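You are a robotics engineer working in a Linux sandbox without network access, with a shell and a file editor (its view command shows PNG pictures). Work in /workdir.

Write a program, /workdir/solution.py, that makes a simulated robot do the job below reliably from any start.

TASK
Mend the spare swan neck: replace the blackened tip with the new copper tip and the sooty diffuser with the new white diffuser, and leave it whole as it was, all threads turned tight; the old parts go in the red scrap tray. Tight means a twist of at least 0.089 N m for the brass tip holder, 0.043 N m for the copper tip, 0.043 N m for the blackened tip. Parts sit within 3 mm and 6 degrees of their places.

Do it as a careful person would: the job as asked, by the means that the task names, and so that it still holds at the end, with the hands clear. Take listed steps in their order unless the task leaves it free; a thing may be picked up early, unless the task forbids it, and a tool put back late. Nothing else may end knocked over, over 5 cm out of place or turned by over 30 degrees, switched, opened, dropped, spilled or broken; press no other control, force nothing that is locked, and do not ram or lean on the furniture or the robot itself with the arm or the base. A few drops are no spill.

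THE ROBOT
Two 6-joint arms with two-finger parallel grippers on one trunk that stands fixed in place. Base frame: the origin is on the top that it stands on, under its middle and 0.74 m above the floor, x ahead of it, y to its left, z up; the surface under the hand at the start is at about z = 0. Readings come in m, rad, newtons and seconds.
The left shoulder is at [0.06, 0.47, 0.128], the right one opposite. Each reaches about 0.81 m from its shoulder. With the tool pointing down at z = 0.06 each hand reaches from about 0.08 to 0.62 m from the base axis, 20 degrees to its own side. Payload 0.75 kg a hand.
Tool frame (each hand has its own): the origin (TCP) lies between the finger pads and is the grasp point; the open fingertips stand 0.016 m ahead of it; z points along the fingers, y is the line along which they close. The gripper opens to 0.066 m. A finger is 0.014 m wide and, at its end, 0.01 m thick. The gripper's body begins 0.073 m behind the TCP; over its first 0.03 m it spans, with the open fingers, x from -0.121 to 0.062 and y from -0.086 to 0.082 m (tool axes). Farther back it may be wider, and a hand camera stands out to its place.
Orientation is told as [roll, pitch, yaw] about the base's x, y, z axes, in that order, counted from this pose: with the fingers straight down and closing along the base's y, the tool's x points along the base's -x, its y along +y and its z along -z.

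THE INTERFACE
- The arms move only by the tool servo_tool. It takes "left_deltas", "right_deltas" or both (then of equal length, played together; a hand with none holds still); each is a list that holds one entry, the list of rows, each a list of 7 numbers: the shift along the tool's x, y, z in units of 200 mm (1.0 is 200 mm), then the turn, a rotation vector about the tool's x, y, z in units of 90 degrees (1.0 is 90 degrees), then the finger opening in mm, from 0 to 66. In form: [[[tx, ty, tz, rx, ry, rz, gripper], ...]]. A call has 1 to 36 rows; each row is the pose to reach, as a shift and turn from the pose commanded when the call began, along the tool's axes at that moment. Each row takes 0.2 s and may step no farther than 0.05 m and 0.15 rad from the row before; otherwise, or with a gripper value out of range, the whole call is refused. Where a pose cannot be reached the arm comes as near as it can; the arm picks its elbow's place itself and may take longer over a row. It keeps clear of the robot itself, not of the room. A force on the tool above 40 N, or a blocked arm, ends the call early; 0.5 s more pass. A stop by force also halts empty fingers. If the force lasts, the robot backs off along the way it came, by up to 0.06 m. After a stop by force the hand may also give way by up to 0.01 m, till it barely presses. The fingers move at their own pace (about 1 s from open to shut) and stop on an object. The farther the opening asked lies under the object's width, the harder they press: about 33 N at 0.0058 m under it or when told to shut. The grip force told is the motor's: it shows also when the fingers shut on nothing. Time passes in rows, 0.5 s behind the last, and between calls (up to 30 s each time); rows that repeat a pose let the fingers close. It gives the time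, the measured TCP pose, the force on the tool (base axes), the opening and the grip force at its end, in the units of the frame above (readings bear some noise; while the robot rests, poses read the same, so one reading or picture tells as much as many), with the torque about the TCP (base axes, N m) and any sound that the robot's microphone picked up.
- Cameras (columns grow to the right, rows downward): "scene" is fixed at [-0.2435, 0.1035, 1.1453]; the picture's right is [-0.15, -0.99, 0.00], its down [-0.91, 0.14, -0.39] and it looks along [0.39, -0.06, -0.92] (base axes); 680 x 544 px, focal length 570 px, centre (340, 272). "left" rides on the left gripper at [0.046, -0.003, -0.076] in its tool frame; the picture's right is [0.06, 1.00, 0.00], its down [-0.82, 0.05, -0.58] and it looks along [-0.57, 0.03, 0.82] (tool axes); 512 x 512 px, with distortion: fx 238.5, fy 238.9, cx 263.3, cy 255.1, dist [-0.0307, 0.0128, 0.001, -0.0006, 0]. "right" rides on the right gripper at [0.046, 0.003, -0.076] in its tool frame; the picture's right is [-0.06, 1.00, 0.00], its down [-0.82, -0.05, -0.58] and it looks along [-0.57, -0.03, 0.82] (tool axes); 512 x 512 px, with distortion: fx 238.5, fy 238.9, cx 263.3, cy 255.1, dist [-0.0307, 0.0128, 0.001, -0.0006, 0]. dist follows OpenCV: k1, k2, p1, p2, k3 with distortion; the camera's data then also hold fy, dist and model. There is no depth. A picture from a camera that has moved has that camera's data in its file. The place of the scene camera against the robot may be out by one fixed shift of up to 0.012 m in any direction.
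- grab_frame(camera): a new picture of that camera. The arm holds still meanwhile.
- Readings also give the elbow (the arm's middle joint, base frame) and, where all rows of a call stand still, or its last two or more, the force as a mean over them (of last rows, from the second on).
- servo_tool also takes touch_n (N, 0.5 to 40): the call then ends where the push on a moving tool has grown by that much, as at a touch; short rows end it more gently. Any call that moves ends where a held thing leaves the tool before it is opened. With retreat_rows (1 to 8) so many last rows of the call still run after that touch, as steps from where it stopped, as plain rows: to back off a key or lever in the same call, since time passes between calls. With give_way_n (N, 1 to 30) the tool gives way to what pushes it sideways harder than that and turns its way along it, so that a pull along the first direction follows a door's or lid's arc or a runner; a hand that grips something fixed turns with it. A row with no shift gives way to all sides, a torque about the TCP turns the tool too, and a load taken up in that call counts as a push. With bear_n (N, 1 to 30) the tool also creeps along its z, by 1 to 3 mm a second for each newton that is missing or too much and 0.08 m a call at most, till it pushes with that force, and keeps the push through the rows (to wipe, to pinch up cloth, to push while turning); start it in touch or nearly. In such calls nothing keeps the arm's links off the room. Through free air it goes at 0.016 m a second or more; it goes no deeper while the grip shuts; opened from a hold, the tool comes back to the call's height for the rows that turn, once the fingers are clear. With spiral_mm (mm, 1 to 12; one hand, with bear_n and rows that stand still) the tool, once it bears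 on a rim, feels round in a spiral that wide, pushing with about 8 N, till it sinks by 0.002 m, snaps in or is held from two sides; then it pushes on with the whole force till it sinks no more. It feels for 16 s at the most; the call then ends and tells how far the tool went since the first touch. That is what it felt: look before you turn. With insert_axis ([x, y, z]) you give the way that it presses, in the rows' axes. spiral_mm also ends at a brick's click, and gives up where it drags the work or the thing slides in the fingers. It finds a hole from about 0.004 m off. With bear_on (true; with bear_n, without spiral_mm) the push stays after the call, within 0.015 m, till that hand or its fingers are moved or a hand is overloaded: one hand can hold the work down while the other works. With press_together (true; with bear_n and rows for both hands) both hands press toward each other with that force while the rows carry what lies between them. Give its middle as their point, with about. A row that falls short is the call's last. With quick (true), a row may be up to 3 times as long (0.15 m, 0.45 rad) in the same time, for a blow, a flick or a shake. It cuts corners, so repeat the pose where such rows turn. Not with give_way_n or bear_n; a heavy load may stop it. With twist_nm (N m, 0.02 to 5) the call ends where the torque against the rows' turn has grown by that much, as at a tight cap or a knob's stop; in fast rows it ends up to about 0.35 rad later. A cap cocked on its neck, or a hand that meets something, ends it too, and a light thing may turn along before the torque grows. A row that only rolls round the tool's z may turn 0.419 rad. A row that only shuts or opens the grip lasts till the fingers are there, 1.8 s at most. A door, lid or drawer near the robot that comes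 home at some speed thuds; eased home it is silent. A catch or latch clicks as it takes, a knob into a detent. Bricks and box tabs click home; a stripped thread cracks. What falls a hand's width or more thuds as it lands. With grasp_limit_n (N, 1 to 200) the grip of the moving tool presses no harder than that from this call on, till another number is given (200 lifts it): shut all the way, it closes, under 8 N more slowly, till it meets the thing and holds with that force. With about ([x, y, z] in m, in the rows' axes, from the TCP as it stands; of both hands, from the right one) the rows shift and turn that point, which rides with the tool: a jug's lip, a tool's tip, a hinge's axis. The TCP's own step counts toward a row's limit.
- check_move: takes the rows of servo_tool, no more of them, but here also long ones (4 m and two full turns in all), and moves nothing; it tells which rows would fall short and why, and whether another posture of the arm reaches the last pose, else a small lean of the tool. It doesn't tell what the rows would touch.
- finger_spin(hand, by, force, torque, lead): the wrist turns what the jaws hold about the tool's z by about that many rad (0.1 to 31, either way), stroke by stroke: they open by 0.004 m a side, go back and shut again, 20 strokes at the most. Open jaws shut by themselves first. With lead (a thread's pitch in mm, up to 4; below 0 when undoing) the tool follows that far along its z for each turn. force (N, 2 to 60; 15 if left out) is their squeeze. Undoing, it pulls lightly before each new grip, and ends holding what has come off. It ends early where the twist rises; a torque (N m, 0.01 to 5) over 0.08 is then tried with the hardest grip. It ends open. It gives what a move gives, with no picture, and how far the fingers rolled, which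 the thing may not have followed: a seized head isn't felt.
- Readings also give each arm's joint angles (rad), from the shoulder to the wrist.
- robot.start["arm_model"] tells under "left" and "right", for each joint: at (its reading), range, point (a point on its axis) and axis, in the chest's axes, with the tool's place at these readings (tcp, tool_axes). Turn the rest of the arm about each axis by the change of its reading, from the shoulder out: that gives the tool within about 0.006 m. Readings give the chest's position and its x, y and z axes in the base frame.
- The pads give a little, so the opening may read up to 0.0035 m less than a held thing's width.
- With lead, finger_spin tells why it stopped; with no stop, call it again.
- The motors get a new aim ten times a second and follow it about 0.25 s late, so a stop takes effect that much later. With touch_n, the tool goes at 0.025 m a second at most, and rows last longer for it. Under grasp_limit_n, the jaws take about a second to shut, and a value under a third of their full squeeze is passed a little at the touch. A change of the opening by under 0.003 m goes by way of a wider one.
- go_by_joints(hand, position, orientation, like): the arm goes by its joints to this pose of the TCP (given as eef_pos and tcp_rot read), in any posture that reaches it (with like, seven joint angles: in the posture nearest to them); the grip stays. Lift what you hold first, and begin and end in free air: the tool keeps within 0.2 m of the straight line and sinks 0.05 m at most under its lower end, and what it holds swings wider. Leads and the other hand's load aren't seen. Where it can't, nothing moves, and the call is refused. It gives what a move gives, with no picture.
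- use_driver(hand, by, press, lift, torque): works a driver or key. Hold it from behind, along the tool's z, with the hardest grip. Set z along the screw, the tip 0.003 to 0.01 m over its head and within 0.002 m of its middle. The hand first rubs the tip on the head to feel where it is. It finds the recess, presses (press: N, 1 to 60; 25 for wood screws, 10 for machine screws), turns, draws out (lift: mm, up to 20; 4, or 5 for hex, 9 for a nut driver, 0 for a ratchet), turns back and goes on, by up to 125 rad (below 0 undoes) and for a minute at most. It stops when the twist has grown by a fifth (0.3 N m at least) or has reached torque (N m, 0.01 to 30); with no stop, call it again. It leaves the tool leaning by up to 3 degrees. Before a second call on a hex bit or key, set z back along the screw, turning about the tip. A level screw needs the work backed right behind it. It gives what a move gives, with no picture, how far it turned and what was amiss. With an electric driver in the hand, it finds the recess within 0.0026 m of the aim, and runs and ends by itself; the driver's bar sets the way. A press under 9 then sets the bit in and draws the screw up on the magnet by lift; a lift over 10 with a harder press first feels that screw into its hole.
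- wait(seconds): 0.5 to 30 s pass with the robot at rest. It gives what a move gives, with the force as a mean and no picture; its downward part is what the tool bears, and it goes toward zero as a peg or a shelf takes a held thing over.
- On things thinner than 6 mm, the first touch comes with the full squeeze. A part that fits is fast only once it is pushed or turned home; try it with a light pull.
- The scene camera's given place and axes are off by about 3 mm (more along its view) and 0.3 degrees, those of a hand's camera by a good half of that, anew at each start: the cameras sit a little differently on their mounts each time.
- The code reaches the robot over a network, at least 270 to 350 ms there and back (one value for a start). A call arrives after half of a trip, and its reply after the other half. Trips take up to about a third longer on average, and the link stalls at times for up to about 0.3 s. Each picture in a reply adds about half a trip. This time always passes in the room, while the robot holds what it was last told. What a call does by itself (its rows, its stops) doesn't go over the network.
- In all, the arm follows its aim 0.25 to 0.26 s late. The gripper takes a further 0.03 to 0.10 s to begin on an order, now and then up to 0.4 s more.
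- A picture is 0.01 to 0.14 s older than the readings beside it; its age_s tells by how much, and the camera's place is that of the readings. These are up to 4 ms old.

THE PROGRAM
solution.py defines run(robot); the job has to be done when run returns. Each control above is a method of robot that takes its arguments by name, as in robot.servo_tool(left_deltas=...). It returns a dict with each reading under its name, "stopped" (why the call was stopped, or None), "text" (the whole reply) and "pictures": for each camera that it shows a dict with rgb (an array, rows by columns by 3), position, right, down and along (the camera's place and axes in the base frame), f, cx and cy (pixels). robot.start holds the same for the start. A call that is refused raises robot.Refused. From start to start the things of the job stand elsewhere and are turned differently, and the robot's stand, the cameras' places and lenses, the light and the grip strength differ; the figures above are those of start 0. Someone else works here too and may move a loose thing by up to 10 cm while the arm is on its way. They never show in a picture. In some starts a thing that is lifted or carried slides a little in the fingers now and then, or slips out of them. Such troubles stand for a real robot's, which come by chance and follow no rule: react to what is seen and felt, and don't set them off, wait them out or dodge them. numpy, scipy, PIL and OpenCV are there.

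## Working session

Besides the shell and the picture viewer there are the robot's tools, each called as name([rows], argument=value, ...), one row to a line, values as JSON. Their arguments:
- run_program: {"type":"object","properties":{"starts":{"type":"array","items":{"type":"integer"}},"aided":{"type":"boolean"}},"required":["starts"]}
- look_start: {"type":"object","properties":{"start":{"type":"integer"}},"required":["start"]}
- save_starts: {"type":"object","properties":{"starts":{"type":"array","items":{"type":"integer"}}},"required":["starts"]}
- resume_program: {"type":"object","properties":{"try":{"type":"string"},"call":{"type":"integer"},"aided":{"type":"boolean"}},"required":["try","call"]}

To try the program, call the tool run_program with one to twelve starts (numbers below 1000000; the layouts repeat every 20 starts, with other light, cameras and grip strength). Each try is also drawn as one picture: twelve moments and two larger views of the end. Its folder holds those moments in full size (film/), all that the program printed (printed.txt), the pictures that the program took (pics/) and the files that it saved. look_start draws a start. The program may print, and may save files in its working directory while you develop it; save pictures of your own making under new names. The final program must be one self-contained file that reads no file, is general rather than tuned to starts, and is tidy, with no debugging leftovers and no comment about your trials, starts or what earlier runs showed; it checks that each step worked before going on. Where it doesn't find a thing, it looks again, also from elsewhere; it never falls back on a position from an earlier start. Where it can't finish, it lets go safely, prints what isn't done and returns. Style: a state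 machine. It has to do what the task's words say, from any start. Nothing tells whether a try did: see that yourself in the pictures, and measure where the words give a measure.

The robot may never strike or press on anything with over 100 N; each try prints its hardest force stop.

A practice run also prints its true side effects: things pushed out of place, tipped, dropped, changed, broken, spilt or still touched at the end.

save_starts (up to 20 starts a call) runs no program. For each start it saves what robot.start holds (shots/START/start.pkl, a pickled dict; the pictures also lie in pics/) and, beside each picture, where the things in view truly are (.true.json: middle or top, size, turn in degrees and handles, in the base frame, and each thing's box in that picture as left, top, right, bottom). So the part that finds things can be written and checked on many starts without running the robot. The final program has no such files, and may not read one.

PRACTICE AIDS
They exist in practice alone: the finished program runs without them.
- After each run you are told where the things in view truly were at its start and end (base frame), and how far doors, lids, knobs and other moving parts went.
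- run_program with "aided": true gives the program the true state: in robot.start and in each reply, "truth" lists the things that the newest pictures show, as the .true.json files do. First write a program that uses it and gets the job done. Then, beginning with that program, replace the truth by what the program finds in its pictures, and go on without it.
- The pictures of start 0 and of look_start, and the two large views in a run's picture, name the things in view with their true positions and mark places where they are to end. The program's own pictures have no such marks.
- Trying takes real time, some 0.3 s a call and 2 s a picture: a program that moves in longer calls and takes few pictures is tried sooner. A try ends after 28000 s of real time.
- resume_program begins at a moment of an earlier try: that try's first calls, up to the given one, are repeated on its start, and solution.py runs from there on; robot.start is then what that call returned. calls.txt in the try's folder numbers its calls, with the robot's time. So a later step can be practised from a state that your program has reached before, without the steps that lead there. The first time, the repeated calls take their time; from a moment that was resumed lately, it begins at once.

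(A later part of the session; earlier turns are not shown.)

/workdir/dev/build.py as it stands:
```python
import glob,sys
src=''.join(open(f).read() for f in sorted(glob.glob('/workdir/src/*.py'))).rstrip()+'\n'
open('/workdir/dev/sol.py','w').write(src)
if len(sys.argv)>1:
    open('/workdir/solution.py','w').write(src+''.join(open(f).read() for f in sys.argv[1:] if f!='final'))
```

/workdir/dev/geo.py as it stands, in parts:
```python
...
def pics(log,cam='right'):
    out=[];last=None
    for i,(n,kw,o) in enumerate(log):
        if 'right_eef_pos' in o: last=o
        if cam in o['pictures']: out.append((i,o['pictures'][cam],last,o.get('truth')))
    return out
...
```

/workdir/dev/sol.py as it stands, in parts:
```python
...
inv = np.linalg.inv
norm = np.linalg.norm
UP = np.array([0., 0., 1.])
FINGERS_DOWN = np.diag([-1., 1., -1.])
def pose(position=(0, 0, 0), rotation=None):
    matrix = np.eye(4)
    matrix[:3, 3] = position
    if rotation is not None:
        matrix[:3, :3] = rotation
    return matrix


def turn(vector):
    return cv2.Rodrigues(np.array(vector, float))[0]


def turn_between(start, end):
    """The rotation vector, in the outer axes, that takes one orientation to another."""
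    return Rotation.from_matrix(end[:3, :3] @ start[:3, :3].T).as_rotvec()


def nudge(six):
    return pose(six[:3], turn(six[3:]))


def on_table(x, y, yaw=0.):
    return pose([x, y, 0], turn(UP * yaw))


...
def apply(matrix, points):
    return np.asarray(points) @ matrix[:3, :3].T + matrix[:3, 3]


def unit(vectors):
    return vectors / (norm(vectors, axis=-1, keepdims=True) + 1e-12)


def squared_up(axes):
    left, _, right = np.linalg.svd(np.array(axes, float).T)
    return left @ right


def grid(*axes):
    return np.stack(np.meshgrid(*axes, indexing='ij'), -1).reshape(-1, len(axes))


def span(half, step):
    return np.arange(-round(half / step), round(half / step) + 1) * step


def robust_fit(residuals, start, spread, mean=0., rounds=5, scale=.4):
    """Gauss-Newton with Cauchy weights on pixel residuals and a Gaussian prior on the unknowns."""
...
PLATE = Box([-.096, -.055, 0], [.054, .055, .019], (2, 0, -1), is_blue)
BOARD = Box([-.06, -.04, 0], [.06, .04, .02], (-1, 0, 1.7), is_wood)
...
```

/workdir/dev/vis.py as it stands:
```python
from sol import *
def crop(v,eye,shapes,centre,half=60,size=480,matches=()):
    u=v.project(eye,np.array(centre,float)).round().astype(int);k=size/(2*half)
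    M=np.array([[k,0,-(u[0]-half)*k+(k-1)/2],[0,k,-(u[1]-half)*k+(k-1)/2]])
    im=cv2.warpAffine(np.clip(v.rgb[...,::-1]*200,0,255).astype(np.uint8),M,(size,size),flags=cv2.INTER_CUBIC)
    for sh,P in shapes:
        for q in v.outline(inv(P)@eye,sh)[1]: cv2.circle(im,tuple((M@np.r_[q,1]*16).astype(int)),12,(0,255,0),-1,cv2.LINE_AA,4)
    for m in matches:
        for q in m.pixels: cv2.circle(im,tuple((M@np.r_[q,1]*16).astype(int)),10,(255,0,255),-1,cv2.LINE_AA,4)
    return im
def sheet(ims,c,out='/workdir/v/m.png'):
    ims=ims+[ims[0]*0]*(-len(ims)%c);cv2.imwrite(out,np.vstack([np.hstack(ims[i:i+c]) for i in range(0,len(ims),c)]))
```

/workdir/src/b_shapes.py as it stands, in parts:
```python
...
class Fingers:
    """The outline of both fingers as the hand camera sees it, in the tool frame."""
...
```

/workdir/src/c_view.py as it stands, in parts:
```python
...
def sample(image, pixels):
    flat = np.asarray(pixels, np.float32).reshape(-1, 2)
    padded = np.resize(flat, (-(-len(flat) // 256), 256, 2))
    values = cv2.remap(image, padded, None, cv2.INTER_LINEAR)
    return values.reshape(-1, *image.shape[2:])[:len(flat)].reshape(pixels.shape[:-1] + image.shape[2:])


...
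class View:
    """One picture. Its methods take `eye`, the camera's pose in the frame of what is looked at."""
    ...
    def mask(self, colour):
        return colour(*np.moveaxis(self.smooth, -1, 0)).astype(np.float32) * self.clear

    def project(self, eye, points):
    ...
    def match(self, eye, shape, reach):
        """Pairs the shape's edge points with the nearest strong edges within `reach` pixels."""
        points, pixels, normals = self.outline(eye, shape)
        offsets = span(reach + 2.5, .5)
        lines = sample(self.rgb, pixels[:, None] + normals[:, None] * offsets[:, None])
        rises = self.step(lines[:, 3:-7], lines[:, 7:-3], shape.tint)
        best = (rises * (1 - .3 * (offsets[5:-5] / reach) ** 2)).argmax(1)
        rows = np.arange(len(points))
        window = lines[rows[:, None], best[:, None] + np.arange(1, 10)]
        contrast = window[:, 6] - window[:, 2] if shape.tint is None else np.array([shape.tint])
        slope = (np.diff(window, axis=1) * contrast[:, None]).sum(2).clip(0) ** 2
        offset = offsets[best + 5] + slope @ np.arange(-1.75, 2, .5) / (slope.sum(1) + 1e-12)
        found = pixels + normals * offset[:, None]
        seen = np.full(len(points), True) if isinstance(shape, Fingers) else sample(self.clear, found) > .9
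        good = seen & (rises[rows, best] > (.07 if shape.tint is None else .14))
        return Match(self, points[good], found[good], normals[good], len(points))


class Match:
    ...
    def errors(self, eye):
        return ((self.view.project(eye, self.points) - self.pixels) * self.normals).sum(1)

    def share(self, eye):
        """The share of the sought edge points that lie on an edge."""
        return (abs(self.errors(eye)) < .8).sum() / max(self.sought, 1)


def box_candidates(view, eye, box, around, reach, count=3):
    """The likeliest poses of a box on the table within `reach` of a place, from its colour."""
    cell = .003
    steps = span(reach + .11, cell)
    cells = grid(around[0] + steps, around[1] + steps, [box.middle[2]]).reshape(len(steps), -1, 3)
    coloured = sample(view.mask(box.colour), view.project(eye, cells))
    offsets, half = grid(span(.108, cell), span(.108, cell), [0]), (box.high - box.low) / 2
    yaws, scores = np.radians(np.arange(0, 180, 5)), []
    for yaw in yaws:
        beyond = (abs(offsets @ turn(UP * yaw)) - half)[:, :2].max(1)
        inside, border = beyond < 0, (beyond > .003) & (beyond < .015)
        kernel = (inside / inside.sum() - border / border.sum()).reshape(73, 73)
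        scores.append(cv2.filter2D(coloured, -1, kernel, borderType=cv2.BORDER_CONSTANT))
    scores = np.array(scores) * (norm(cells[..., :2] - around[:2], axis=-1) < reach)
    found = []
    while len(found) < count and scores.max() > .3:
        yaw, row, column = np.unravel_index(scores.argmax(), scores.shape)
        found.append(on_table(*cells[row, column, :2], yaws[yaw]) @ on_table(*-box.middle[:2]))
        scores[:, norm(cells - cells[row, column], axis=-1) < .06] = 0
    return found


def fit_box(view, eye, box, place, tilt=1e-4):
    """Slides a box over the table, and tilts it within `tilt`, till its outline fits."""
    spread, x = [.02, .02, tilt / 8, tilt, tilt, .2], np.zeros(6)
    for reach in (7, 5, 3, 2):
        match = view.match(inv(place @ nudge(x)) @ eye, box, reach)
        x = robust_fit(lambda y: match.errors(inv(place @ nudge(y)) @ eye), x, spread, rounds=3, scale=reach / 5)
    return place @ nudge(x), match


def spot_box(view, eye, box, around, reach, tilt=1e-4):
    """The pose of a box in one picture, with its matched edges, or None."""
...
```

View /workdir/v/m.png

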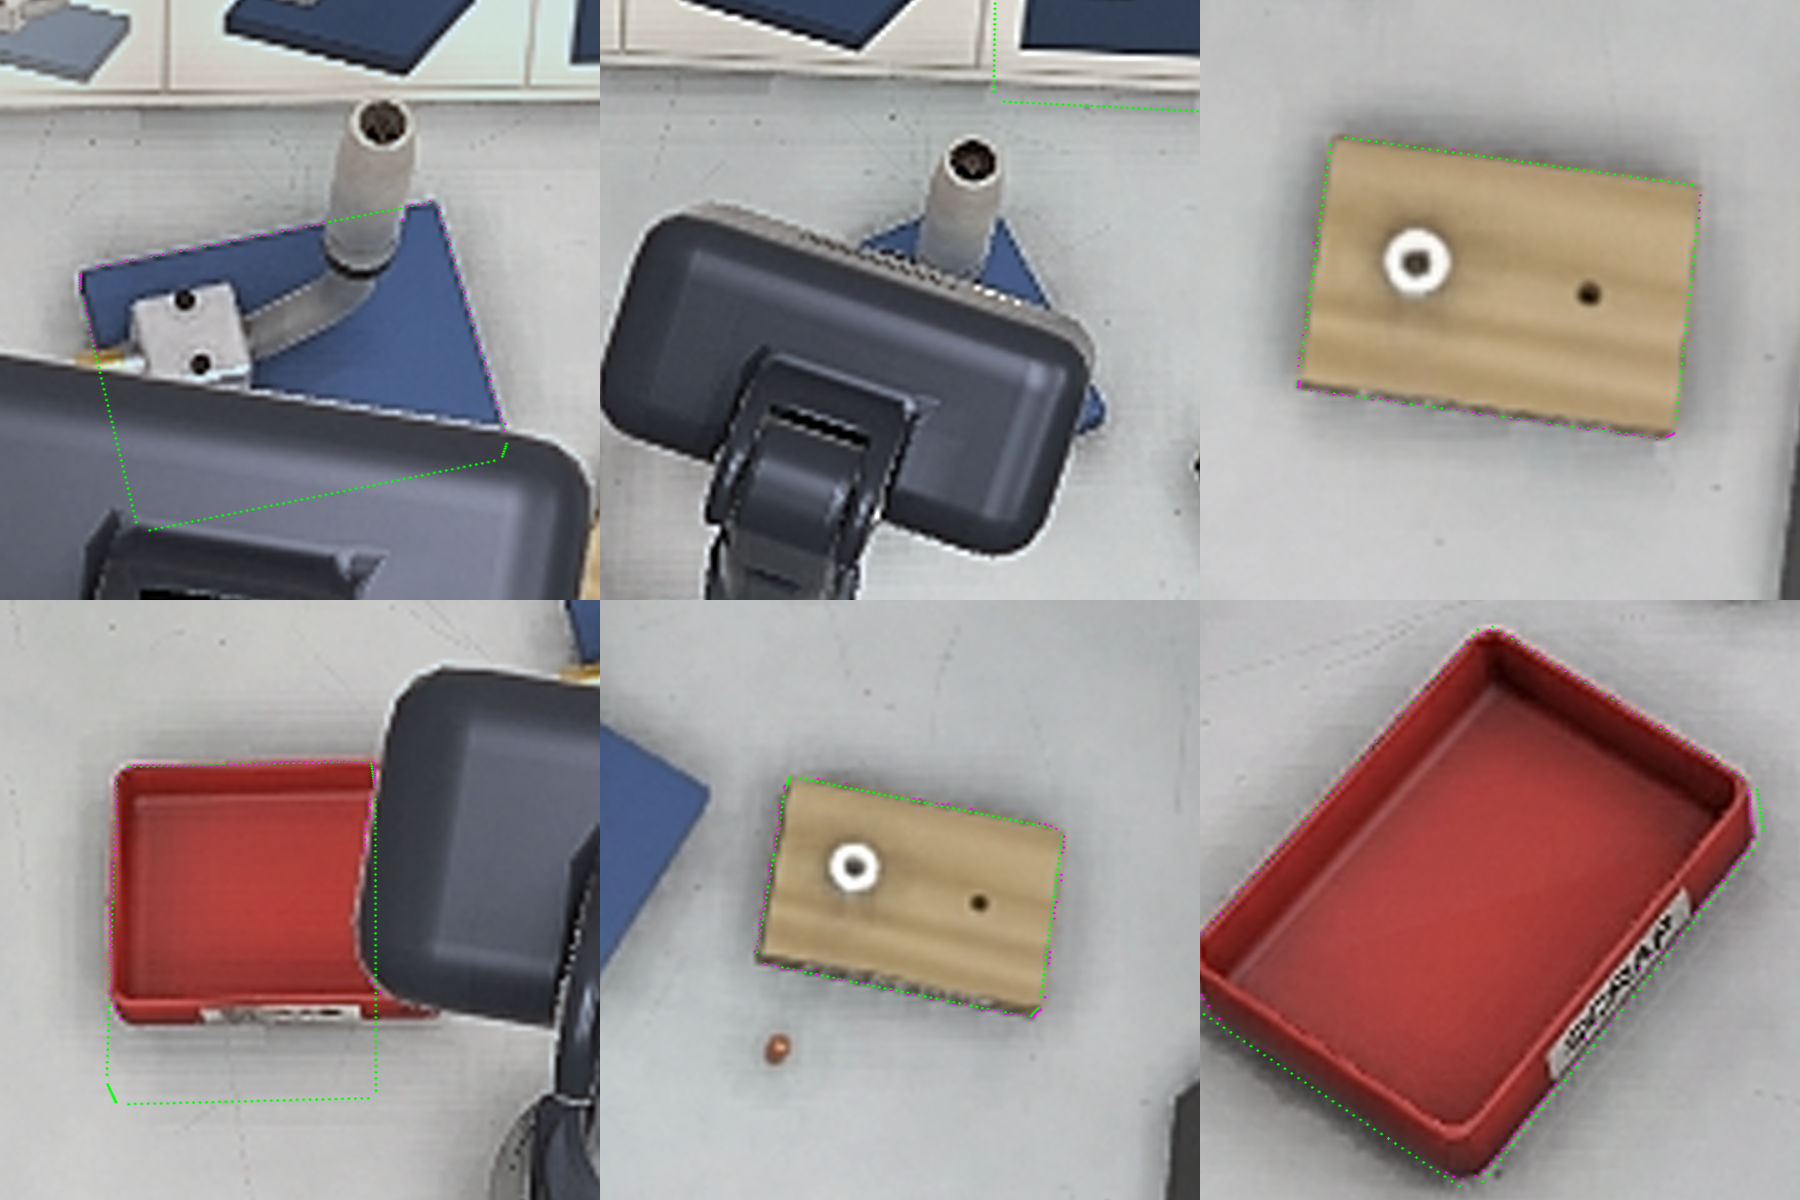

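```bash
cd /workdir && python3 - <<'E'
s=open('src/c_view.py').read()
a=s.index('def box_candidates');b=s.index('def fit_box')
s=s[:a]+'''def box_candidates(view, eye, box, around, reach, count=3):
    """The likeliest poses of a box on the table within `reach` of a place, from its colour."""
    cell, rim = .004, 27
    steps = span(reach + rim * cell, cell)
    cells = grid(around[0] + steps, around[1] + steps, [box.middle[2]]).reshape(len(steps), -1, 3)
    coloured = sample(view.mask(box.colour), view.project(eye, cells))
    cells = cells[rim:-rim, rim:-rim]
    offsets, half = grid(*[span(rim * cell, cell)] * 2, [0]), (box.high - box.low) / 2
    yaws, scores = np.radians(np.arange(0, 180, 6)), []
    for yaw in yaws:
        beyond = (abs(offsets @ turn(UP * yaw)) - half)[:, :2].max(1).reshape(2 * rim + 1, -1)
        inside, border = beyond < 0, (beyond > .003) & (beyond < .015)
        kernel = np.float32(inside / inside.sum() - border / border.sum())
        scores.append(cv2.matchTemplate(coloured, kernel, cv2.TM_CCORR))
    scores, found = np.array(scores), []
    while len(found) < count and scores.max() > .3:
        yaw, row, column = np.unravel_index(scores.argmax(), scores.shape)
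        found.append(on_table(*cells[row, column, :2], yaws[yaw]) @ on_table(*-box.middle[:2]))
        scores[:, norm(cells - cells[row, column], axis=-1) < .06] = 0
    return found


'''+s[b:]
open('src/c_view.py','w').write(s)
E
cat > src/d_chain.py <<'E'
# --------------------------------------------------------------------------------------------- arm

JOINTS = [0, 1, 3, 4, 5, 6]


class Chain:
    """The right arm's kinematics, and how the true tool lies against the one that the motors read."""

    def __init__(self, start):
        model, chest = start['arm_model']['right'], np.array(start['chest position'])
        self.home = np.array(model['at'])[JOINTS]
        self.points = np.array(model['point'])[JOINTS] + chest
        self.axes = unit(np.array(model['axis'])[JOINTS])
        self.tool = pose(model['tcp'] + chest, squared_up(model['tool_axes']))
        self.shoulder = self.points[1]
        self.errors = np.zeros(8)  # six joint offsets, then how shoulder and elbow bend under the arm's weight

    def links(self, joints):
        """The tool's pose, and a point and the axis of each joint."""
        moved, points, axes = np.eye(4), [], []
        for point, axis, angle in zip(self.points, self.axes, joints - self.home):
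            points.append(apply(moved, point))
            axes.append(moved[:3, :3] @ axis)
            rotation = turn(axis * angle)
            moved = moved @ pose(point - rotation @ point, rotation)
        return moved @ self.tool, np.array(points), np.array(axes)

    def forward(self, joints):
        return self.links(joints)[0]

    def solve(self, target, joints):
        for _ in range(30):
            tool, points, axes = self.links(joints)
            slopes = np.r_[np.cross(axes, tool[:3, 3] - points).T, axes.T]
            step = np.linalg.solve(slopes, np.r_[target[:3, 3] - tool[:3, 3], turn_between(tool, target)])
            joints = joints + step / max(1, abs(step).max() / .4)
            if abs(step).max() < 1e-6:
                break
        return joints

    def levers(self, joints):
        """How far upper arm, forearm and hand each reach out, seen from above."""
        tool, points, axes = self.links(joints)
        return np.diff([points[1], points[2], points[4], tool[:3, 3]], axis=0) @ np.cross(axes[1], UP)

    def bend(self, joints, errors):
        upper, fore, _ = self.levers(joints)
        return errors[:6] + [0, errors[6] * (upper + fore), errors[7] * fore, 0, 0, 0]

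    def true_pose(self, joints, errors=None):
        return self.forward(joints + self.bend(joints, self.errors if errors is None else errors))

    def joints_for(self, target, near):
        """The joint readings at which the true tool is at the target."""
        true = self.solve(target, near)
        return true - self.bend(true - self.bend(true, self.errors), self.errors)

    def lag(self, joints):
        """How far the soft joints sag below their command, and how far friction holds them back."""
        levers = self.levers(joints)
        sag = np.array([0, levers @ [.063, .047, .018], levers @ [0, .021, .008], 0, levers[2] * .025, 0])
        return sag, np.array([.004, .018 + .85 * abs(sag[1]), .015, .004, .008, .005]) / 2


def read_pose(reply):
    return pose(reply['right_eef_pos'], Rotation.from_euler('xyz', reply['right_tcp_rot']).as_matrix() @ FINGERS_DOWN)


def read_joints(chain, reply):
    return chain.solve(read_pose(reply), np.array(reply['right_joint angles'])[JOINTS])


E
python3 dev/build.py; cat > dev/f4.py <<'E'
from vis import *
import pickle,time
from geo import pics
np.set_printoptions(precision=2,suppress=True,linewidth=200)
L=pickle.load(open('layouts.pkl','rb'));H=pickle.load(open('fing.pkl','rb'))
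S=(1, 3, 7, 9, 10, 11, 13, 14, 16, 19, 25, 38);out={}
for r in S:
    t=time.time();log=pickle.load(open(f'../runs/030_start{r}/log.pkl','rb'));ch=Chain(log[0][2]);T=L[r%20]
    V=[View(p,read_joints(ch,o),o['right_width']) for i,p,o,_ in pics(log)[2:]];X=H[r]
    for v in V:
        m=np.zeros(v.clear.shape,np.uint8)
        for side,e in zip(Fingers(v.opening).sides,(-1,1)):
            u=v.project(X,side);u=np.r_[[u[1]+(u[0]-u[1])*4],u[1:3],[u[2]+(u[3]-u[2])*4],[[256+e*2000,900]]]
            cv2.fillPoly(m,[u.round().astype(np.int32)],1)
        v.clear[cv2.dilate(m,np.ones((7,7)))>0]=0
    obs=[];row=[]
    for k,v in enumerate(V):
        eye=ch.forward(v.joints)@X
        for b,(box,n) in enumerate(((PLATE,'nickel gas shroud'),(BOARD,'spares board'))):
            f=spot_box(v,eye,box,np.array(T[n]['centre']),.08,tilt=.1)
            if f:
                P,m=f;obs.append((k,b,inv(P)@eye,m));row.append('%d%s%.0f'%(k,'pb'[b],m.share(inv(P)@eye)*100))
                if b==0 and abs((np.degrees(np.arctan2(P[1,0],P[0,0]))-T['swan neck holder']['yaw']+180)%360-180)>20: row[-1]+='!'
    print(r,' '.join(row),round(time.time()-t))
    out[r]=(ch,V,X,obs)
pickle.dump(out,open('/tmp/f4.pkl','wb'))
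E
cd dev; python3 f4.py
```

```text
1 1p66 2p57 4p47 5p68 6p70 7p50 8p47 9p60 10p58 11p49 17p48 11
3 0p69 1p74 2p55 2b60 3p74 3b58 4p53 4b69 5p79 6p90 7p78 8p53 9p82 10p76 11p52 11b47 12p57 14b51 15p55 15b48 16b58 17p63 17b71 9
7 0p77 1p76 2p54 3p58 4p63 4b46 5p69 6p72 6b51 7p60 8p48 9p52 10p59 12p51 17p59 8
9 1p73 1b45 2p50 3p56 4p55 4b54 5p74 6p76 6b66 7p60 8p89 9p89 10p53 11p53 13p53 16b50 17p90 17b57 8
10 0p78 1p74 1b47 2p71 2b47 3p56 4p56 4b46 5p68 6p74 6b61 7p61 8p75 9p73 9b45 10p56 12p64 15p56 16b45 17p67 17b52 8
11 0p81 1p71 2p51 2b45 3p57 3b49 4p57 5p66 6p71 7p54 8p69 9p52 10p53 12p54 15p61 16b48 17p58 17b63 8
13 1p73 2p66 2b48 3b51 4p62 4b58 5p76 6p80 7p60 8p75 9p76 10p79 11p66 17b72 8
14 0p79 1p66 2p60 3p55 4p50 4b52 5p64 6p70 9p45 10p58 12p59 8
16 0p88 1p75 1b48 2p59 2b54 3p56 3b59 4p53 4b66 5p68 6p75 7p65 8p84 9p82 9b45 10p55 11p53 11b54 12p65 12b48 13p57! 14b55 15p78 15b45 16b61 17p83 17b71 8
19 0p92 1p79 2p68 2b55 3p56 3b45 4p55 5p83 6p78 7p74 8p90 9p88 10p55 11p54 12p85 15p81 16b51 17p80 9
25 0p73 1p67 2p48 3p56 3b61 4p58 4b58 5p65 6p68 7p52 8p60 10p53 16b46 17p49 17b65 7
38 0p45 1p54 2p52 5p54 6p66 7p49 9p52 10p58 12p58 17p45 7
```

```bash
cd /workdir/dev && python3 - <<'E'
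from vis import *
import pickle
L=pickle.load(open('layouts.pkl','rb'));D=pickle.load(open('/tmp/f4.pkl','rb'));ims=[]
for r,k,box,n in((1,15,BOARD,'spares board'),(38,14,BOARD,'spares board'),(7,0,BOARD,'spares board'),(1,5,PLATE,'nickel gas shroud'),(38,3,PLATE,'nickel gas shroud'),(38,8,PLATE,'nickel gas shroud')):
    ch,V,X,obs=D[r];v=V[k];eye=ch.forward(v.joints)@X;c=np.array(L[r%20][n]['centre'])*[1,1,0]
    C=box_candidates(v,eye,box,c,.08);print(len(C))
    F=[fit_box(v,eye,box,c_,.1) for c_ in C[:1]]
    ims.append(crop(v,eye,[(box,P) for P,m in F],c,110,640,[m for P,m in F]));print([m.share(inv(P)@eye) for P,m in F],[P[:3,3] for P,m in F])
sheet(ims,3)
E
```

```text
2
[np.float64(0.1118421052631579)] [array([ 0.14196696, -0.26957825,  0.00047326])]
2
[np.float64(0.05263157894736842)] [array([ 0.18012867, -0.28502246, -0.00291295])]
1
[np.float64(0.17763157894736842)] [array([ 0.14546737, -0.28738416, -0.00247731])]
3
[np.float64(0.655)] [array([ 0.13510046, -0.0481855 ,  0.00289895])]
3
[np.float64(0.375)] [array([ 0.21132524, -0.03040915, -0.00716541])]
2
[np.float64(0.3915094339622642)] [array([ 0.21300007, -0.02676447, -0.01126333])]
```

View /workdir/v/m.png

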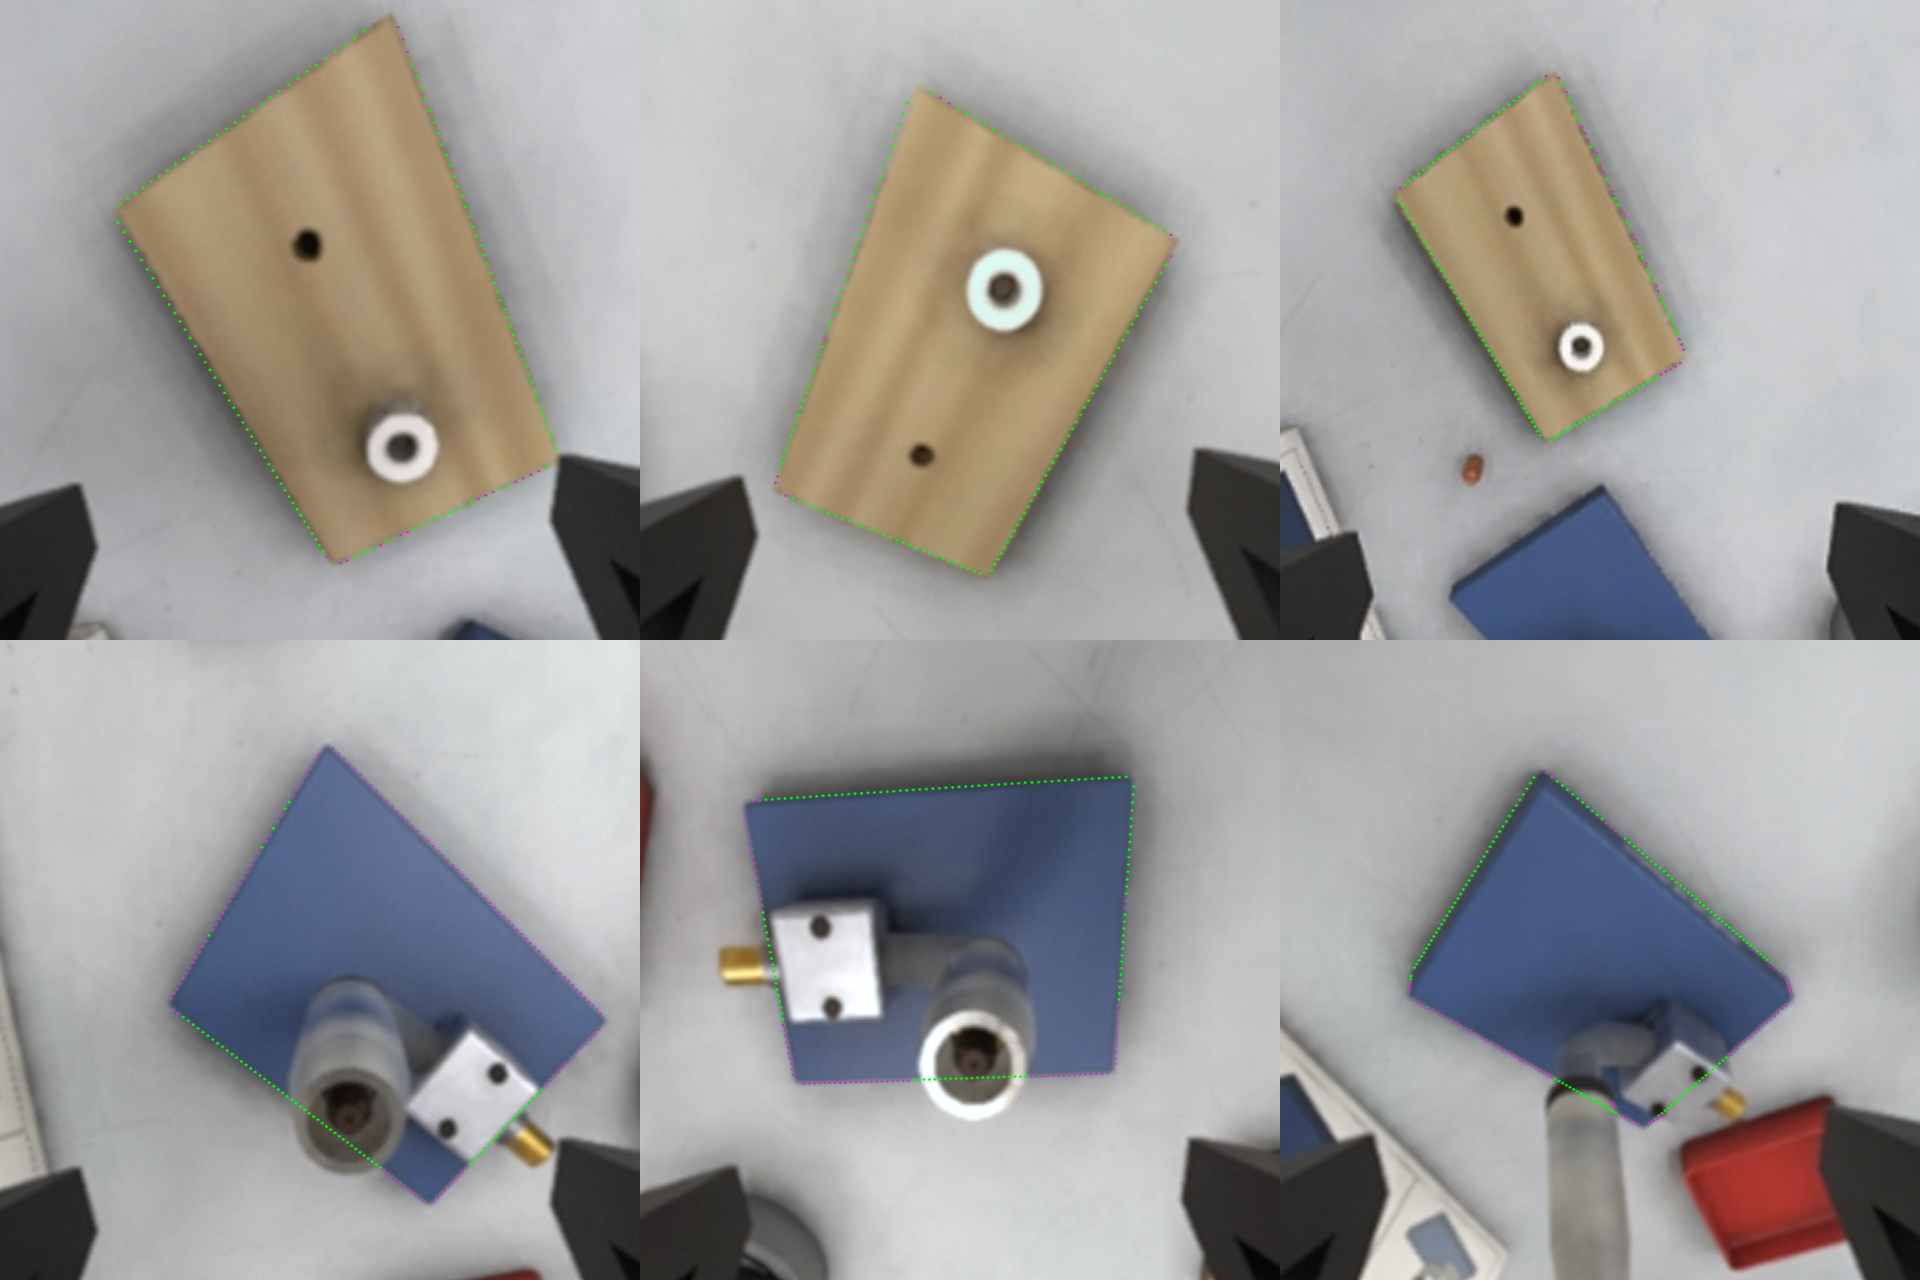

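```bash
cd /workdir && sed -i 's/(rises\[rows, best\] > (.07 if shape.tint is None else .14))/(rises[rows, best] > .05)/' src/c_view.py && python3 dev/build.py && cd dev && python3 f4.py && cat > f5.py <<'E'
from vis import *
import pickle,time,sys
np.set_printoptions(precision=2,suppress=True,linewidth=220)
L=pickle.load(open('layouts.pkl','rb'));D=pickle.load(open('/tmp/f4.pkl','rb'))
BOX=[PLATE,BOARD]
SP=np.r_[.03,[.05]*5,.05,.05,[.002]*3,[.003]*3,[.05,.05,.2]*2]
def parts(x,X,P0): return x[:8],X@nudge(x[8:14]),[P@on_table(*x[14+3*i:17+3*i]) for i,P in enumerate(P0)]
def bundle(ch,V,X,P0,obs,fing,x,rounds=4,scale=.4):
    def res(x):
        e,M,P=parts(x,X,P0);E={k:ch.true_pose(V[k].joints,e)@M for k in {o[0] for o in obs}}
        return np.concatenate([m.errors(inv(P[b])@E[k]) for k,b,m in obs]+[m.errors(M) for m in fing])
    return robust_fit(res,x,SP*3,rounds=rounds,scale=scale)
if __name__=='__main__':
  out={}
  for r,(ch,V,X,obs) in D.items():
    t=time.time();P0=[]
    for b in(0,1):
        k,_,E,m=max([o for o in obs if o[1]==b],key=lambda o:o[3].share(o[2]));P=ch.forward(V[k].joints)@X@inv(E);P0.append(on_table(P[0,3],P[1,3],np.arctan2(P[1,0],P[0,0])))
    O=[]
    for k,b,E,m in obs:
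        P=ch.forward(V[k].joints)@X@inv(E)
        if P[:3,0]@P0[b][:3,0]<0:
            F=on_table(*BOX[b].middle[:2],np.pi)@on_table(*-BOX[b].middle[:2]);m=V[k].match(inv(F)@E,BOX[b],2)
        O.append((k,b,m))
    fing=[v.match(X,Fingers(v.opening),2) for v in V[::3]]
    x=bundle(ch,V,X,P0,O,fing,np.zeros(20),3,20);x=bundle(ch,V,X,P0,O,fing,x,3,2)
    for w in(3,2):
        e,M,P=parts(x,X,P0);O=[(k,b,v.match(inv(P[b])@ch.true_pose(v.joints,e)@M,BOX[b],w)) for k,v in enumerate(V) for b in(0,1)]
        x=bundle(ch,V,X,P0,O,fing,x,3)
    e,M,P=parts(x,X,P0);T=L[r%20]
    print(r,np.degrees(e),x[8:11]*1000,np.degrees(x[11:14]),[(P[b][:2,3]-T[n]['centre'][:2])*1000 for b,n in enumerate(('nickel gas shroud','spares board'))],round(time.time()-t))
    print('    ',' '.join('%.2f'%np.median(abs(m.errors(inv(P[b])@ch.true_pose(V[k].joints,e)@M))) if len(m.points)>30 else '-' for k,b,m in O))
    out[r]=(ch,V,X,P0,x,O,fing)
  pickle.dump(out,open('/tmp/f5.pkl','wb'))
E
python3 f5.py
```

```text
1 0p59 0b95 1p83 1b100 2p80 2b100 3p84 4p92 4b64 5p80 6p86 6b100 7p84 7b67 8p86 9p79 9b100 10p82 10b57 11p85 12p60 12b93 13b100 14b100 15p62 15b97 16b80 17p82 17b100 12
3 0p86 0b95 1p81 1b98 2p81 2b100 3p90 3b63 4p88 4b100 5p82 6p91 6b73 7p88 7b65 8p82 9p82 9b100 10p83 11p87 11b56 12p80 12b97 13b100 14b100 15p82 15b99 16b97 17p84 17b98 11
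7 0p85 0b99 1p82 1b93 2p88 2b92 3p85 4p92 4b57 5p84 6p87 6b96 7p89 7b62 8p70 9p70 9b100 10p78 10b57 11p79 12p79 12b92 13p55! 13b98 14b99 15p63 15b99 16p60 16b89 17p53 17b99 8
9 0b99 1p90 1b100 2p76 2b98 3p88 3b66 4p85 4b75 5p91 6p81 6b100 7p80 7b76 8p90 9p90 9b98 10p68 10b69 11p77 12p50 12b96 13p66 13b100 14b100 15b94 16b98 17p92 17b98 7
10 0p80 0b94 1p76 1b87 2p89 2b98 3p75 3b47 4p80 4b73 5p92 6p86 6b93 7p92 7b65 8p84 9p82 9b87 10p73 10b48 11p80 12p81 12b95 13b98 14b96 15p75 15b97 16b87 17p76 17b96 7
11 0p83 0b94 1p81 1b98 2p81 2b98 3p70 3b57 4p83 4b86 5p91 6p87 6b90 7p83 7b62 8p82 9p67 9b96 10p79 11p79 12p82 12b97 13b99 14b100 15p79 15b98 16b95 17p68 17b99 7
13 0b96 1p86 1b93 2p83 2b100 3p85 3b58 4p92 4b91 5p87 6p90 6b62 7p93 7b67 8p87 9p87 9b92 10p89 11p76 12p48 12b99 13b100 14b99 15b99 16b91 17p83 17b99 7
14 0p83 0b92 1p82 1b90 2p84 2b99 3p88 4p92 4b99 5p87 6p86 6b61 7p66 7b73 8p66 9p67 9b95 10p80 11p85 12p80 12b88 13b99 14b97 15p80 15b92 16b91 17p65 17b84 7
16 0p89 0b94 1p79 1b97 2p84 2b98 3p88 3b69 4p82 4b100 5p92 6p86 6b74 7p90 8p90 9p83 9b100 10p71 11p75 11b67 12p84 12b99 13p58! 13b100 14b100 15p91 15b99 16p47 16b99 17p90 17b97 9
19 0p92 0b97 1p80 1b86 2p83 2b98 3p87 3b51 4p85 4b67 5p92 6p82 7p86 8p91 9p88 9b86 10p70 11p77 11b58 12p92 12b87 13p46 13b97 14b97 15p91 15b97 16b93 17p92 17b87 8
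25 0p84 0b94 1p82 1b93 2p82 2b100 3p72 3b75 4p84 4b100 5p91 6p87 6b53 7p80 8p83 9p67 9b97 10p76 11p79 11b67 12p79 12b91 13b97 14b100 15p64 15b98 16p53 16b96 17p67 17b96 11
38 0p69 0b96 1p83 1b95 2p83 2b77 3p88 4p91 5p80 6p86 6b97 7p91 7b70 8p82 9p75 9b77 10p80 10b55 11p90 12p84 12b97 13b99 14b95 15p72 15b98 16b97 17p82 17b83 10
1 [ 0.52  1.23 -0.97 -1.78  1.08 -1.07 -1.53  1.24] [-0.11 -0.42 -0.01] [-0.31  0.08  0.18] [array([-1.53,  0.31]), array([-2.23,  0.81])] 10
     0.49 0.42 0.63 0.30 0.20 0.51 0.24 0.26 0.22 0.12 0.11 - 0.09 0.28 0.16 0.34 0.93 1.22 0.50 0.19 0.20 0.65 0.13 0.43 0.39 0.17 0.92 0.25 - 0.41 0.77 0.18 1.09 0.57 0.78 0.36
3 [ 0.07  1.01 -1.22 -0.63  2.65 -1.85 -1.68  1.8 ] [ 0.04 -0.42  0.03] [-0.31 -0.02  0.01] [array([-7.91, -0.24]), array([-6.63,  0.59])] 10
     0.50 0.43 0.34 0.46 0.37 0.35 0.22 0.10 0.21 0.13 0.11 - 0.31 0.24 0.17 0.34 0.53 0.41 0.94 0.43 0.16 0.64 0.35 0.28 0.31 0.48 0.91 0.41 1.90 0.53 0.77 0.32 1.51 0.32 0.91 0.39
7 [ 0.33  0.94 -1.64  1.85 -2.2  -1.   -2.32  3.02] [ 0.04 -0.6   0.02] [-0.44 -0.01  0.02] [array([4.18, 5.45]), array([7.45, 4.28])] 6
     0.55 0.65 0.24 0.43 0.18 0.46 0.32 0.12 0.34 0.09 0.25 - 0.34 0.19 0.18 0.38 0.91 - 0.51 0.53 0.11 0.27 0.15 0.32 0.12 0.38 0.57 0.40 0.79 0.51 0.53 0.63 0.67 0.21 0.64 0.42
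9 [ 0.62  1.11 -0.7  -3.37  1.09 -0.47 -1.4   1.  ] [-0.31 -0.32  0.02] [-0.26  0.17 -0.1 ] [array([-1.47, -2.39]), array([-2.35, -1.81])] 6
     0.19 0.55 0.12 0.33 0.29 0.26 0.18 0.16 0.17 0.29 0.12 0.12 0.20 0.28 0.12 0.41 0.25 0.26 0.25 0.41 0.36 0.85 0.67 0.34 0.24 0.40 0.30 0.37 0.25 0.28 0.50 0.24 0.46 0.71 0.15 0.57
10 [ 0.03  0.81 -0.94  3.21  1.09  0.67 -1.83  0.35] [-0.38 -0.05 -0.21] [-0.12  0.21 -0.02] [array([-7.96,  7.25]), array([-4.09,  5.79])] 6
     0.57 0.57 0.26 0.34 0.42 0.11 0.30 0.19 0.43 0.31 0.27 - 0.39 0.66 0.27 0.19 0.54 - 0.60 0.29 0.18 0.21 0.31 0.35 0.52 0.21 0.46 0.38 0.44 0.65 0.50 0.63 0.15 0.33 0.42 0.84
11 [ 0.5   1.15 -3.22 -0.45  2.65  0.6  -1.63  8.23] [ 0.28 -0.15 -0.14] [-0.16 -0.18 -0.21] [array([-8.22,  2.35]), array([-7.73,  3.07])] 5
     0.64 0.33 0.33 0.38 0.29 0.37 0.32 0.11 0.14 0.28 0.21 - 0.23 0.22 0.21 0.11 0.77 0.15 0.76 0.39 0.16 0.57 0.41 0.57 0.14 0.32 0.38 0.67 0.66 0.61 0.55 0.23 0.11 0.20 0.48 0.84
13 [-0.45 -0.06 -0.97  4.85  1.01 -1.45 -0.74  1.61] [-0.28 -0.52 -0.05] [-0.39  0.17  0.14] [array([-7.62,  6.6 ]), array([-6.13,  5.73])] 5
     0.39 0.55 0.36 0.19 0.36 0.36 0.23 0.24 0.13 0.22 0.28 - 0.18 0.32 0.17 0.24 0.34 - 0.67 0.17 0.19 0.34 0.19 0.55 0.25 0.24 0.13 0.27 2.10 0.55 1.31 0.21 0.95 0.66 0.62 0.28
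14 [ 0.54  2.03 -2.54 -3.73  3.35  0.69 -3.44  4.72] [-0.24  0.15 -0.07] [ 0.04  0.12 -0.13] [array([-2.92, -0.08]), array([-5.62, -0.05])] 6
     0.57 0.52 0.64 0.49 0.30 0.18 0.23 0.29 0.29 0.30 0.29 - 0.30 0.68 0.28 0.16 0.50 0.51 0.56 0.46 0.31 0.68 0.28 0.29 0.40 0.50 0.34 0.59 0.40 0.44 0.62 0.59 1.14 0.33 0.66 0.70
16 [ 0.53  0.68 -1.35 -0.85  1.16 -1.41 -1.42  2.5 ] [-0.23 -0.06 -0.02] [-0.07  0.13  0.  ] [array([-3.28,  0.01]), array([-2.69,  0.72])] 6
     0.19 0.58 0.17 0.57 0.20 0.15 0.30 0.13 0.26 0.13 0.17 0.30 0.18 0.42 0.21 0.19 0.27 0.47 0.56 0.40 0.55 0.28 0.32 0.30 0.25 0.33 0.79 0.45 1.03 0.28 0.24 0.36 0.37 0.32 0.09 0.61
19 [ 0.5   1.03 -1.18 -2.4  -0.6   0.3  -1.88  1.94] [-0.02 -0.29 -0.13] [-0.22  0.04  0.21] [array([ 4.66, -0.42]), array([3.37, 0.22])] 6
     0.28 0.65 0.23 0.31 0.18 0.12 0.41 0.24 0.18 0.23 0.14 - 0.16 0.97 0.20 0.33 0.21 - 0.22 0.55 0.30 0.25 0.41 0.22 0.19 0.23 0.17 0.46 0.94 0.24 0.27 0.59 0.44 0.21 0.17 0.53
25 [ 0.79  1.48 -1.94 -3.32  0.98 -1.51 -2.4   3.68] [-0.58 -0.41 -0.13] [-0.35  0.33  0.07] [array([ 0.51, -0.97]), array([ 0.13, -0.34])] 6
     0.45 0.52 0.29 0.70 0.51 0.20 0.54 0.18 0.26 0.32 0.21 - 0.23 0.54 0.42 0.16 0.49 0.25 0.70 0.52 0.17 0.61 0.45 0.38 0.16 0.41 0.55 0.61 1.34 0.28 0.73 0.51 0.28 0.28 0.35 0.87
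38 [-0.15  0.56 -2.09  2.06 -0.32 -1.6  -1.71  4.22] [ 0.12  0.32 -0.13] [ 0.16 -0.06  0.08] [array([2.29, 4.09]), array([4.11, 5.06])] 6
     0.63 0.55 0.39 0.13 0.47 0.29 0.28 0.31 0.21 0.12 0.24 - 0.36 0.39 0.23 0.21 0.69 - 0.38 0.24 0.17 0.66 0.19 - 0.43 0.48 0.43 0.58 1.79 0.64 0.51 0.49 0.29 0.26 0.57 0.80
```

```bash
cd /workdir/dev && cat > f6.py <<'E'
from f5 import *
R=pickle.load(open('/tmp/f5.pkl','rb'));G=[]
for r,(ch,V,X,P0,x,O,fing) in R.items():
    def geo(m,b,g):
        B=BOX[b];g=g[4*b:4*b+4];s=(m.points-(B.low+B.high)/2)/(B.high-B.low)
        return m.points+s*[g[0],g[1],0]+np.outer((s[:,2]+.5)*g[2]+(.5-s[:,2])*g[3]*b,UP)
    def res(y,sep=False):
        e,M,P=parts(y[:20],X,P0);E={k:ch.true_pose(v.joints,e)@M for k,v in enumerate(V)}
        r=[((m.view.project(inv(P[b])@E[k],geo(m,b,y[20:]))-m.pixels)*m.normals).sum(1)+y[28+b] for k,b,m in O]
        return r if sep else np.concatenate(r+[m.errors(M) for m in fing])
    y=robust_fit(res,np.r_[x,np.zeros(10)],np.r_[SP*3,[.01]*8,1,1],rounds=8);G.append(y[20:])
    print(r,np.degrees(y[:8]),y[20:28]*1000,y[28:]);print('    ',' '.join('%.2f'%np.median(abs(e)) if len(e)>30 else '-' for e in res(y,True)))
print(np.median(G,0)*1000,np.std(G,0)*1000)
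E
python3 f6.py
```

```text
1 [ 0.16  1.67 -0.43 -1.7   0.85 -1.1  -1.39  0.03] [ 0.06 -0.17 -4.69  0.    0.19  0.32 -5.07 -1.46] [0.07 0.41]
     0.23 0.19 0.28 0.26 0.20 0.17 0.25 0.24 0.21 0.12 0.09 - 0.09 0.17 0.23 0.28 0.52 1.46 0.20 0.20 0.23 0.19 0.19 0.26 0.20 0.21 0.32 0.25 - 0.23 0.30 0.20 0.54 0.17 0.31 0.16
3 [-0.14  1.31 -0.72 -0.67  2.41 -1.84 -1.53  0.74] [ 0.2   0.35 -3.66  0.    0.38  0.33 -4.95 -0.95] [-0.12  0.49]
     0.15 0.32 0.19 0.24 0.19 0.25 0.14 0.19 0.15 0.21 0.10 - 0.37 0.21 0.25 0.11 0.18 0.17 0.43 0.29 0.14 0.15 0.24 0.15 0.11 0.21 0.17 0.20 0.09 0.32 0.12 0.22 0.24 0.18 0.18 0.15
7 [-0.21  1.18 -1.24  1.96 -2.25 -1.04 -1.5   1.93] [-0.17  0.21 -3.54  0.    0.87  1.17 -4.8   0.27] [-0.16  0.31]
     0.16 0.20 0.16 0.24 0.16 0.28 0.19 0.16 0.21 0.30 0.11 - 0.21 0.26 0.19 0.20 0.45 - 0.19 0.27 0.14 0.18 0.22 0.14 0.12 0.23 0.27 0.19 0.22 0.24 0.18 0.27 0.48 0.16 0.29 0.25
9 [ 0.15  1.67 -0.15 -3.34  0.89 -0.48 -1.39 -0.69] [-0.46 -0.23 -4.08  0.    0.46  0.72 -5.7  -2.  ] [0.08 0.42]
     0.13 0.24 0.19 0.18 0.23 0.14 0.11 0.35 0.14 0.22 0.13 0.13 0.16 0.28 0.09 0.14 0.22 0.53 0.23 0.26 0.25 0.35 0.31 0.45 0.18 0.18 0.15 0.16 0.14 0.20 0.27 0.22 0.74 0.20 0.16 0.20
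10 [-0.48  0.58 -0.49  3.22  0.87  0.64 -0.97 -0.07] [ 1.3   1.36 -0.74  0.    0.91  1.07 -4.57  0.08] [-0.87  0.27]
     0.20 0.29 0.10 0.21 0.28 0.20 0.15 0.12 0.29 0.20 0.22 - 0.27 0.16 0.20 0.40 0.17 - 0.30 0.30 0.14 0.20 0.20 0.16 0.15 0.32 0.28 0.19 0.36 0.38 0.11 0.22 0.49 0.30 0.22 0.20
11 [ 0.08  1.17 -2.13 -0.4   2.51  0.62 -0.83  4.94] [ 0.19  0.62 -1.15  0.    0.57  0.64 -4.28 -0.33] [-0.6  0.3]
     0.22 0.21 0.16 0.18 0.20 0.16 0.15 0.16 0.18 0.20 0.19 - 0.15 0.13 0.20 0.24 0.40 0.29 0.42 0.47 0.25 0.20 0.21 0.50 0.16 0.20 0.45 0.32 0.77 0.28 0.21 0.21 0.29 0.50 0.22 0.38
13 [-0.57  0.13 -0.29  4.81  0.65 -1.51 -0.72  0.02] [ 1.27  1.32 -2.98  0.    1.15  1.16 -5.32 -0.76] [-0.43  0.17]
     0.17 0.19 0.17 0.14 0.30 0.26 0.19 0.14 0.12 0.24 0.32 - 0.16 0.26 0.16 0.23 0.26 - 0.39 0.26 0.20 0.25 0.14 0.17 0.13 0.18 0.17 0.14 0.60 0.19 0.50 0.13 1.11 0.16 0.24 0.12
14 [ 0.3   2.24 -1.39 -3.7   3.17  0.62 -3.12  1.37] [ 1.16  1.22 -3.49  0.    0.85  1.02 -4.7  -0.17] [-0.4   0.35]
     0.20 0.30 0.44 0.42 0.22 0.25 0.19 0.27 0.23 0.15 0.11 - 0.38 0.70 0.20 0.19 0.44 0.32 0.37 0.99 0.18 0.50 0.23 0.32 0.23 0.24 0.33 0.26 0.25 0.28 0.21 0.22 0.40 0.20 0.27 0.13
16 [-0.08  0.97 -1.29 -0.83  0.97 -1.45 -0.93  2.57] [-0.56 -0.27 -3.11  0.    0.5   0.53 -4.48 -0.96] [0.03 0.34]
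     0.15 0.24 0.14 0.33 0.15 0.22 0.13 0.09 0.26 0.28 0.17 0.24 0.19 0.23 0.20 0.23 0.21 0.19 0.22 0.21 0.39 0.37 0.20 0.22 0.18 0.16 0.22 0.20 0.31 0.19 0.19 0.18 0.33 0.16 0.17 0.22
19 [ 0.16  1.06 -1.07 -2.41 -0.86  0.29 -1.21  2.59] [-0.3   0.01 -2.71  0.    0.48  0.78 -4.79 -0.17] [-0.1   0.42]
     0.18 0.18 0.22 0.17 0.12 0.25 0.25 0.17 0.16 0.15 0.17 - 0.17 0.31 0.11 0.17 0.12 - 0.12 0.36 0.19 0.41 0.34 0.28 0.16 0.24 0.20 0.30 0.29 0.15 0.22 0.25 0.45 0.37 0.15 0.13
25 [ 0.09  1.61 -1.24 -3.34  0.87 -1.62 -1.65  1.76] [-0.18 -0.08 -2.79  0.    1.12  1.14 -5.19 -0.46] [-0.18  0.29]
     0.14 0.21 0.11 0.30 0.27 0.14 0.15 0.15 0.35 0.26 0.18 - 0.22 0.16 0.24 0.14 0.21 0.21 0.29 0.21 0.10 0.18 0.19 0.15 0.12 0.21 0.33 0.25 0.27 0.12 0.18 0.17 0.17 0.21 0.25 0.21
38 [-0.35  0.87 -1.12  2.18 -0.5  -1.56 -1.5   1.33] [ 0.67  0.89 -3.33  0.    0.81  1.16 -4.62 -0.39] [-0.36  0.39]
     0.19 0.22 0.17 0.27 0.37 0.47 0.33 0.26 0.19 0.25 0.22 - 0.28 0.25 0.21 0.33 0.28 - 0.20 0.16 0.17 0.24 0.18 - 0.19 0.26 0.21 0.22 0.81 0.29 0.33 0.25 1.88 0.26 0.26 0.48
[   0.13    0.28   -3.22    0.      0.69    0.9    -4.79   -0.43 -171.41  347.49] [  0.64   0.6    1.07   0.     0.29   0.31   0.38   0.63 276.31  79.86]
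```

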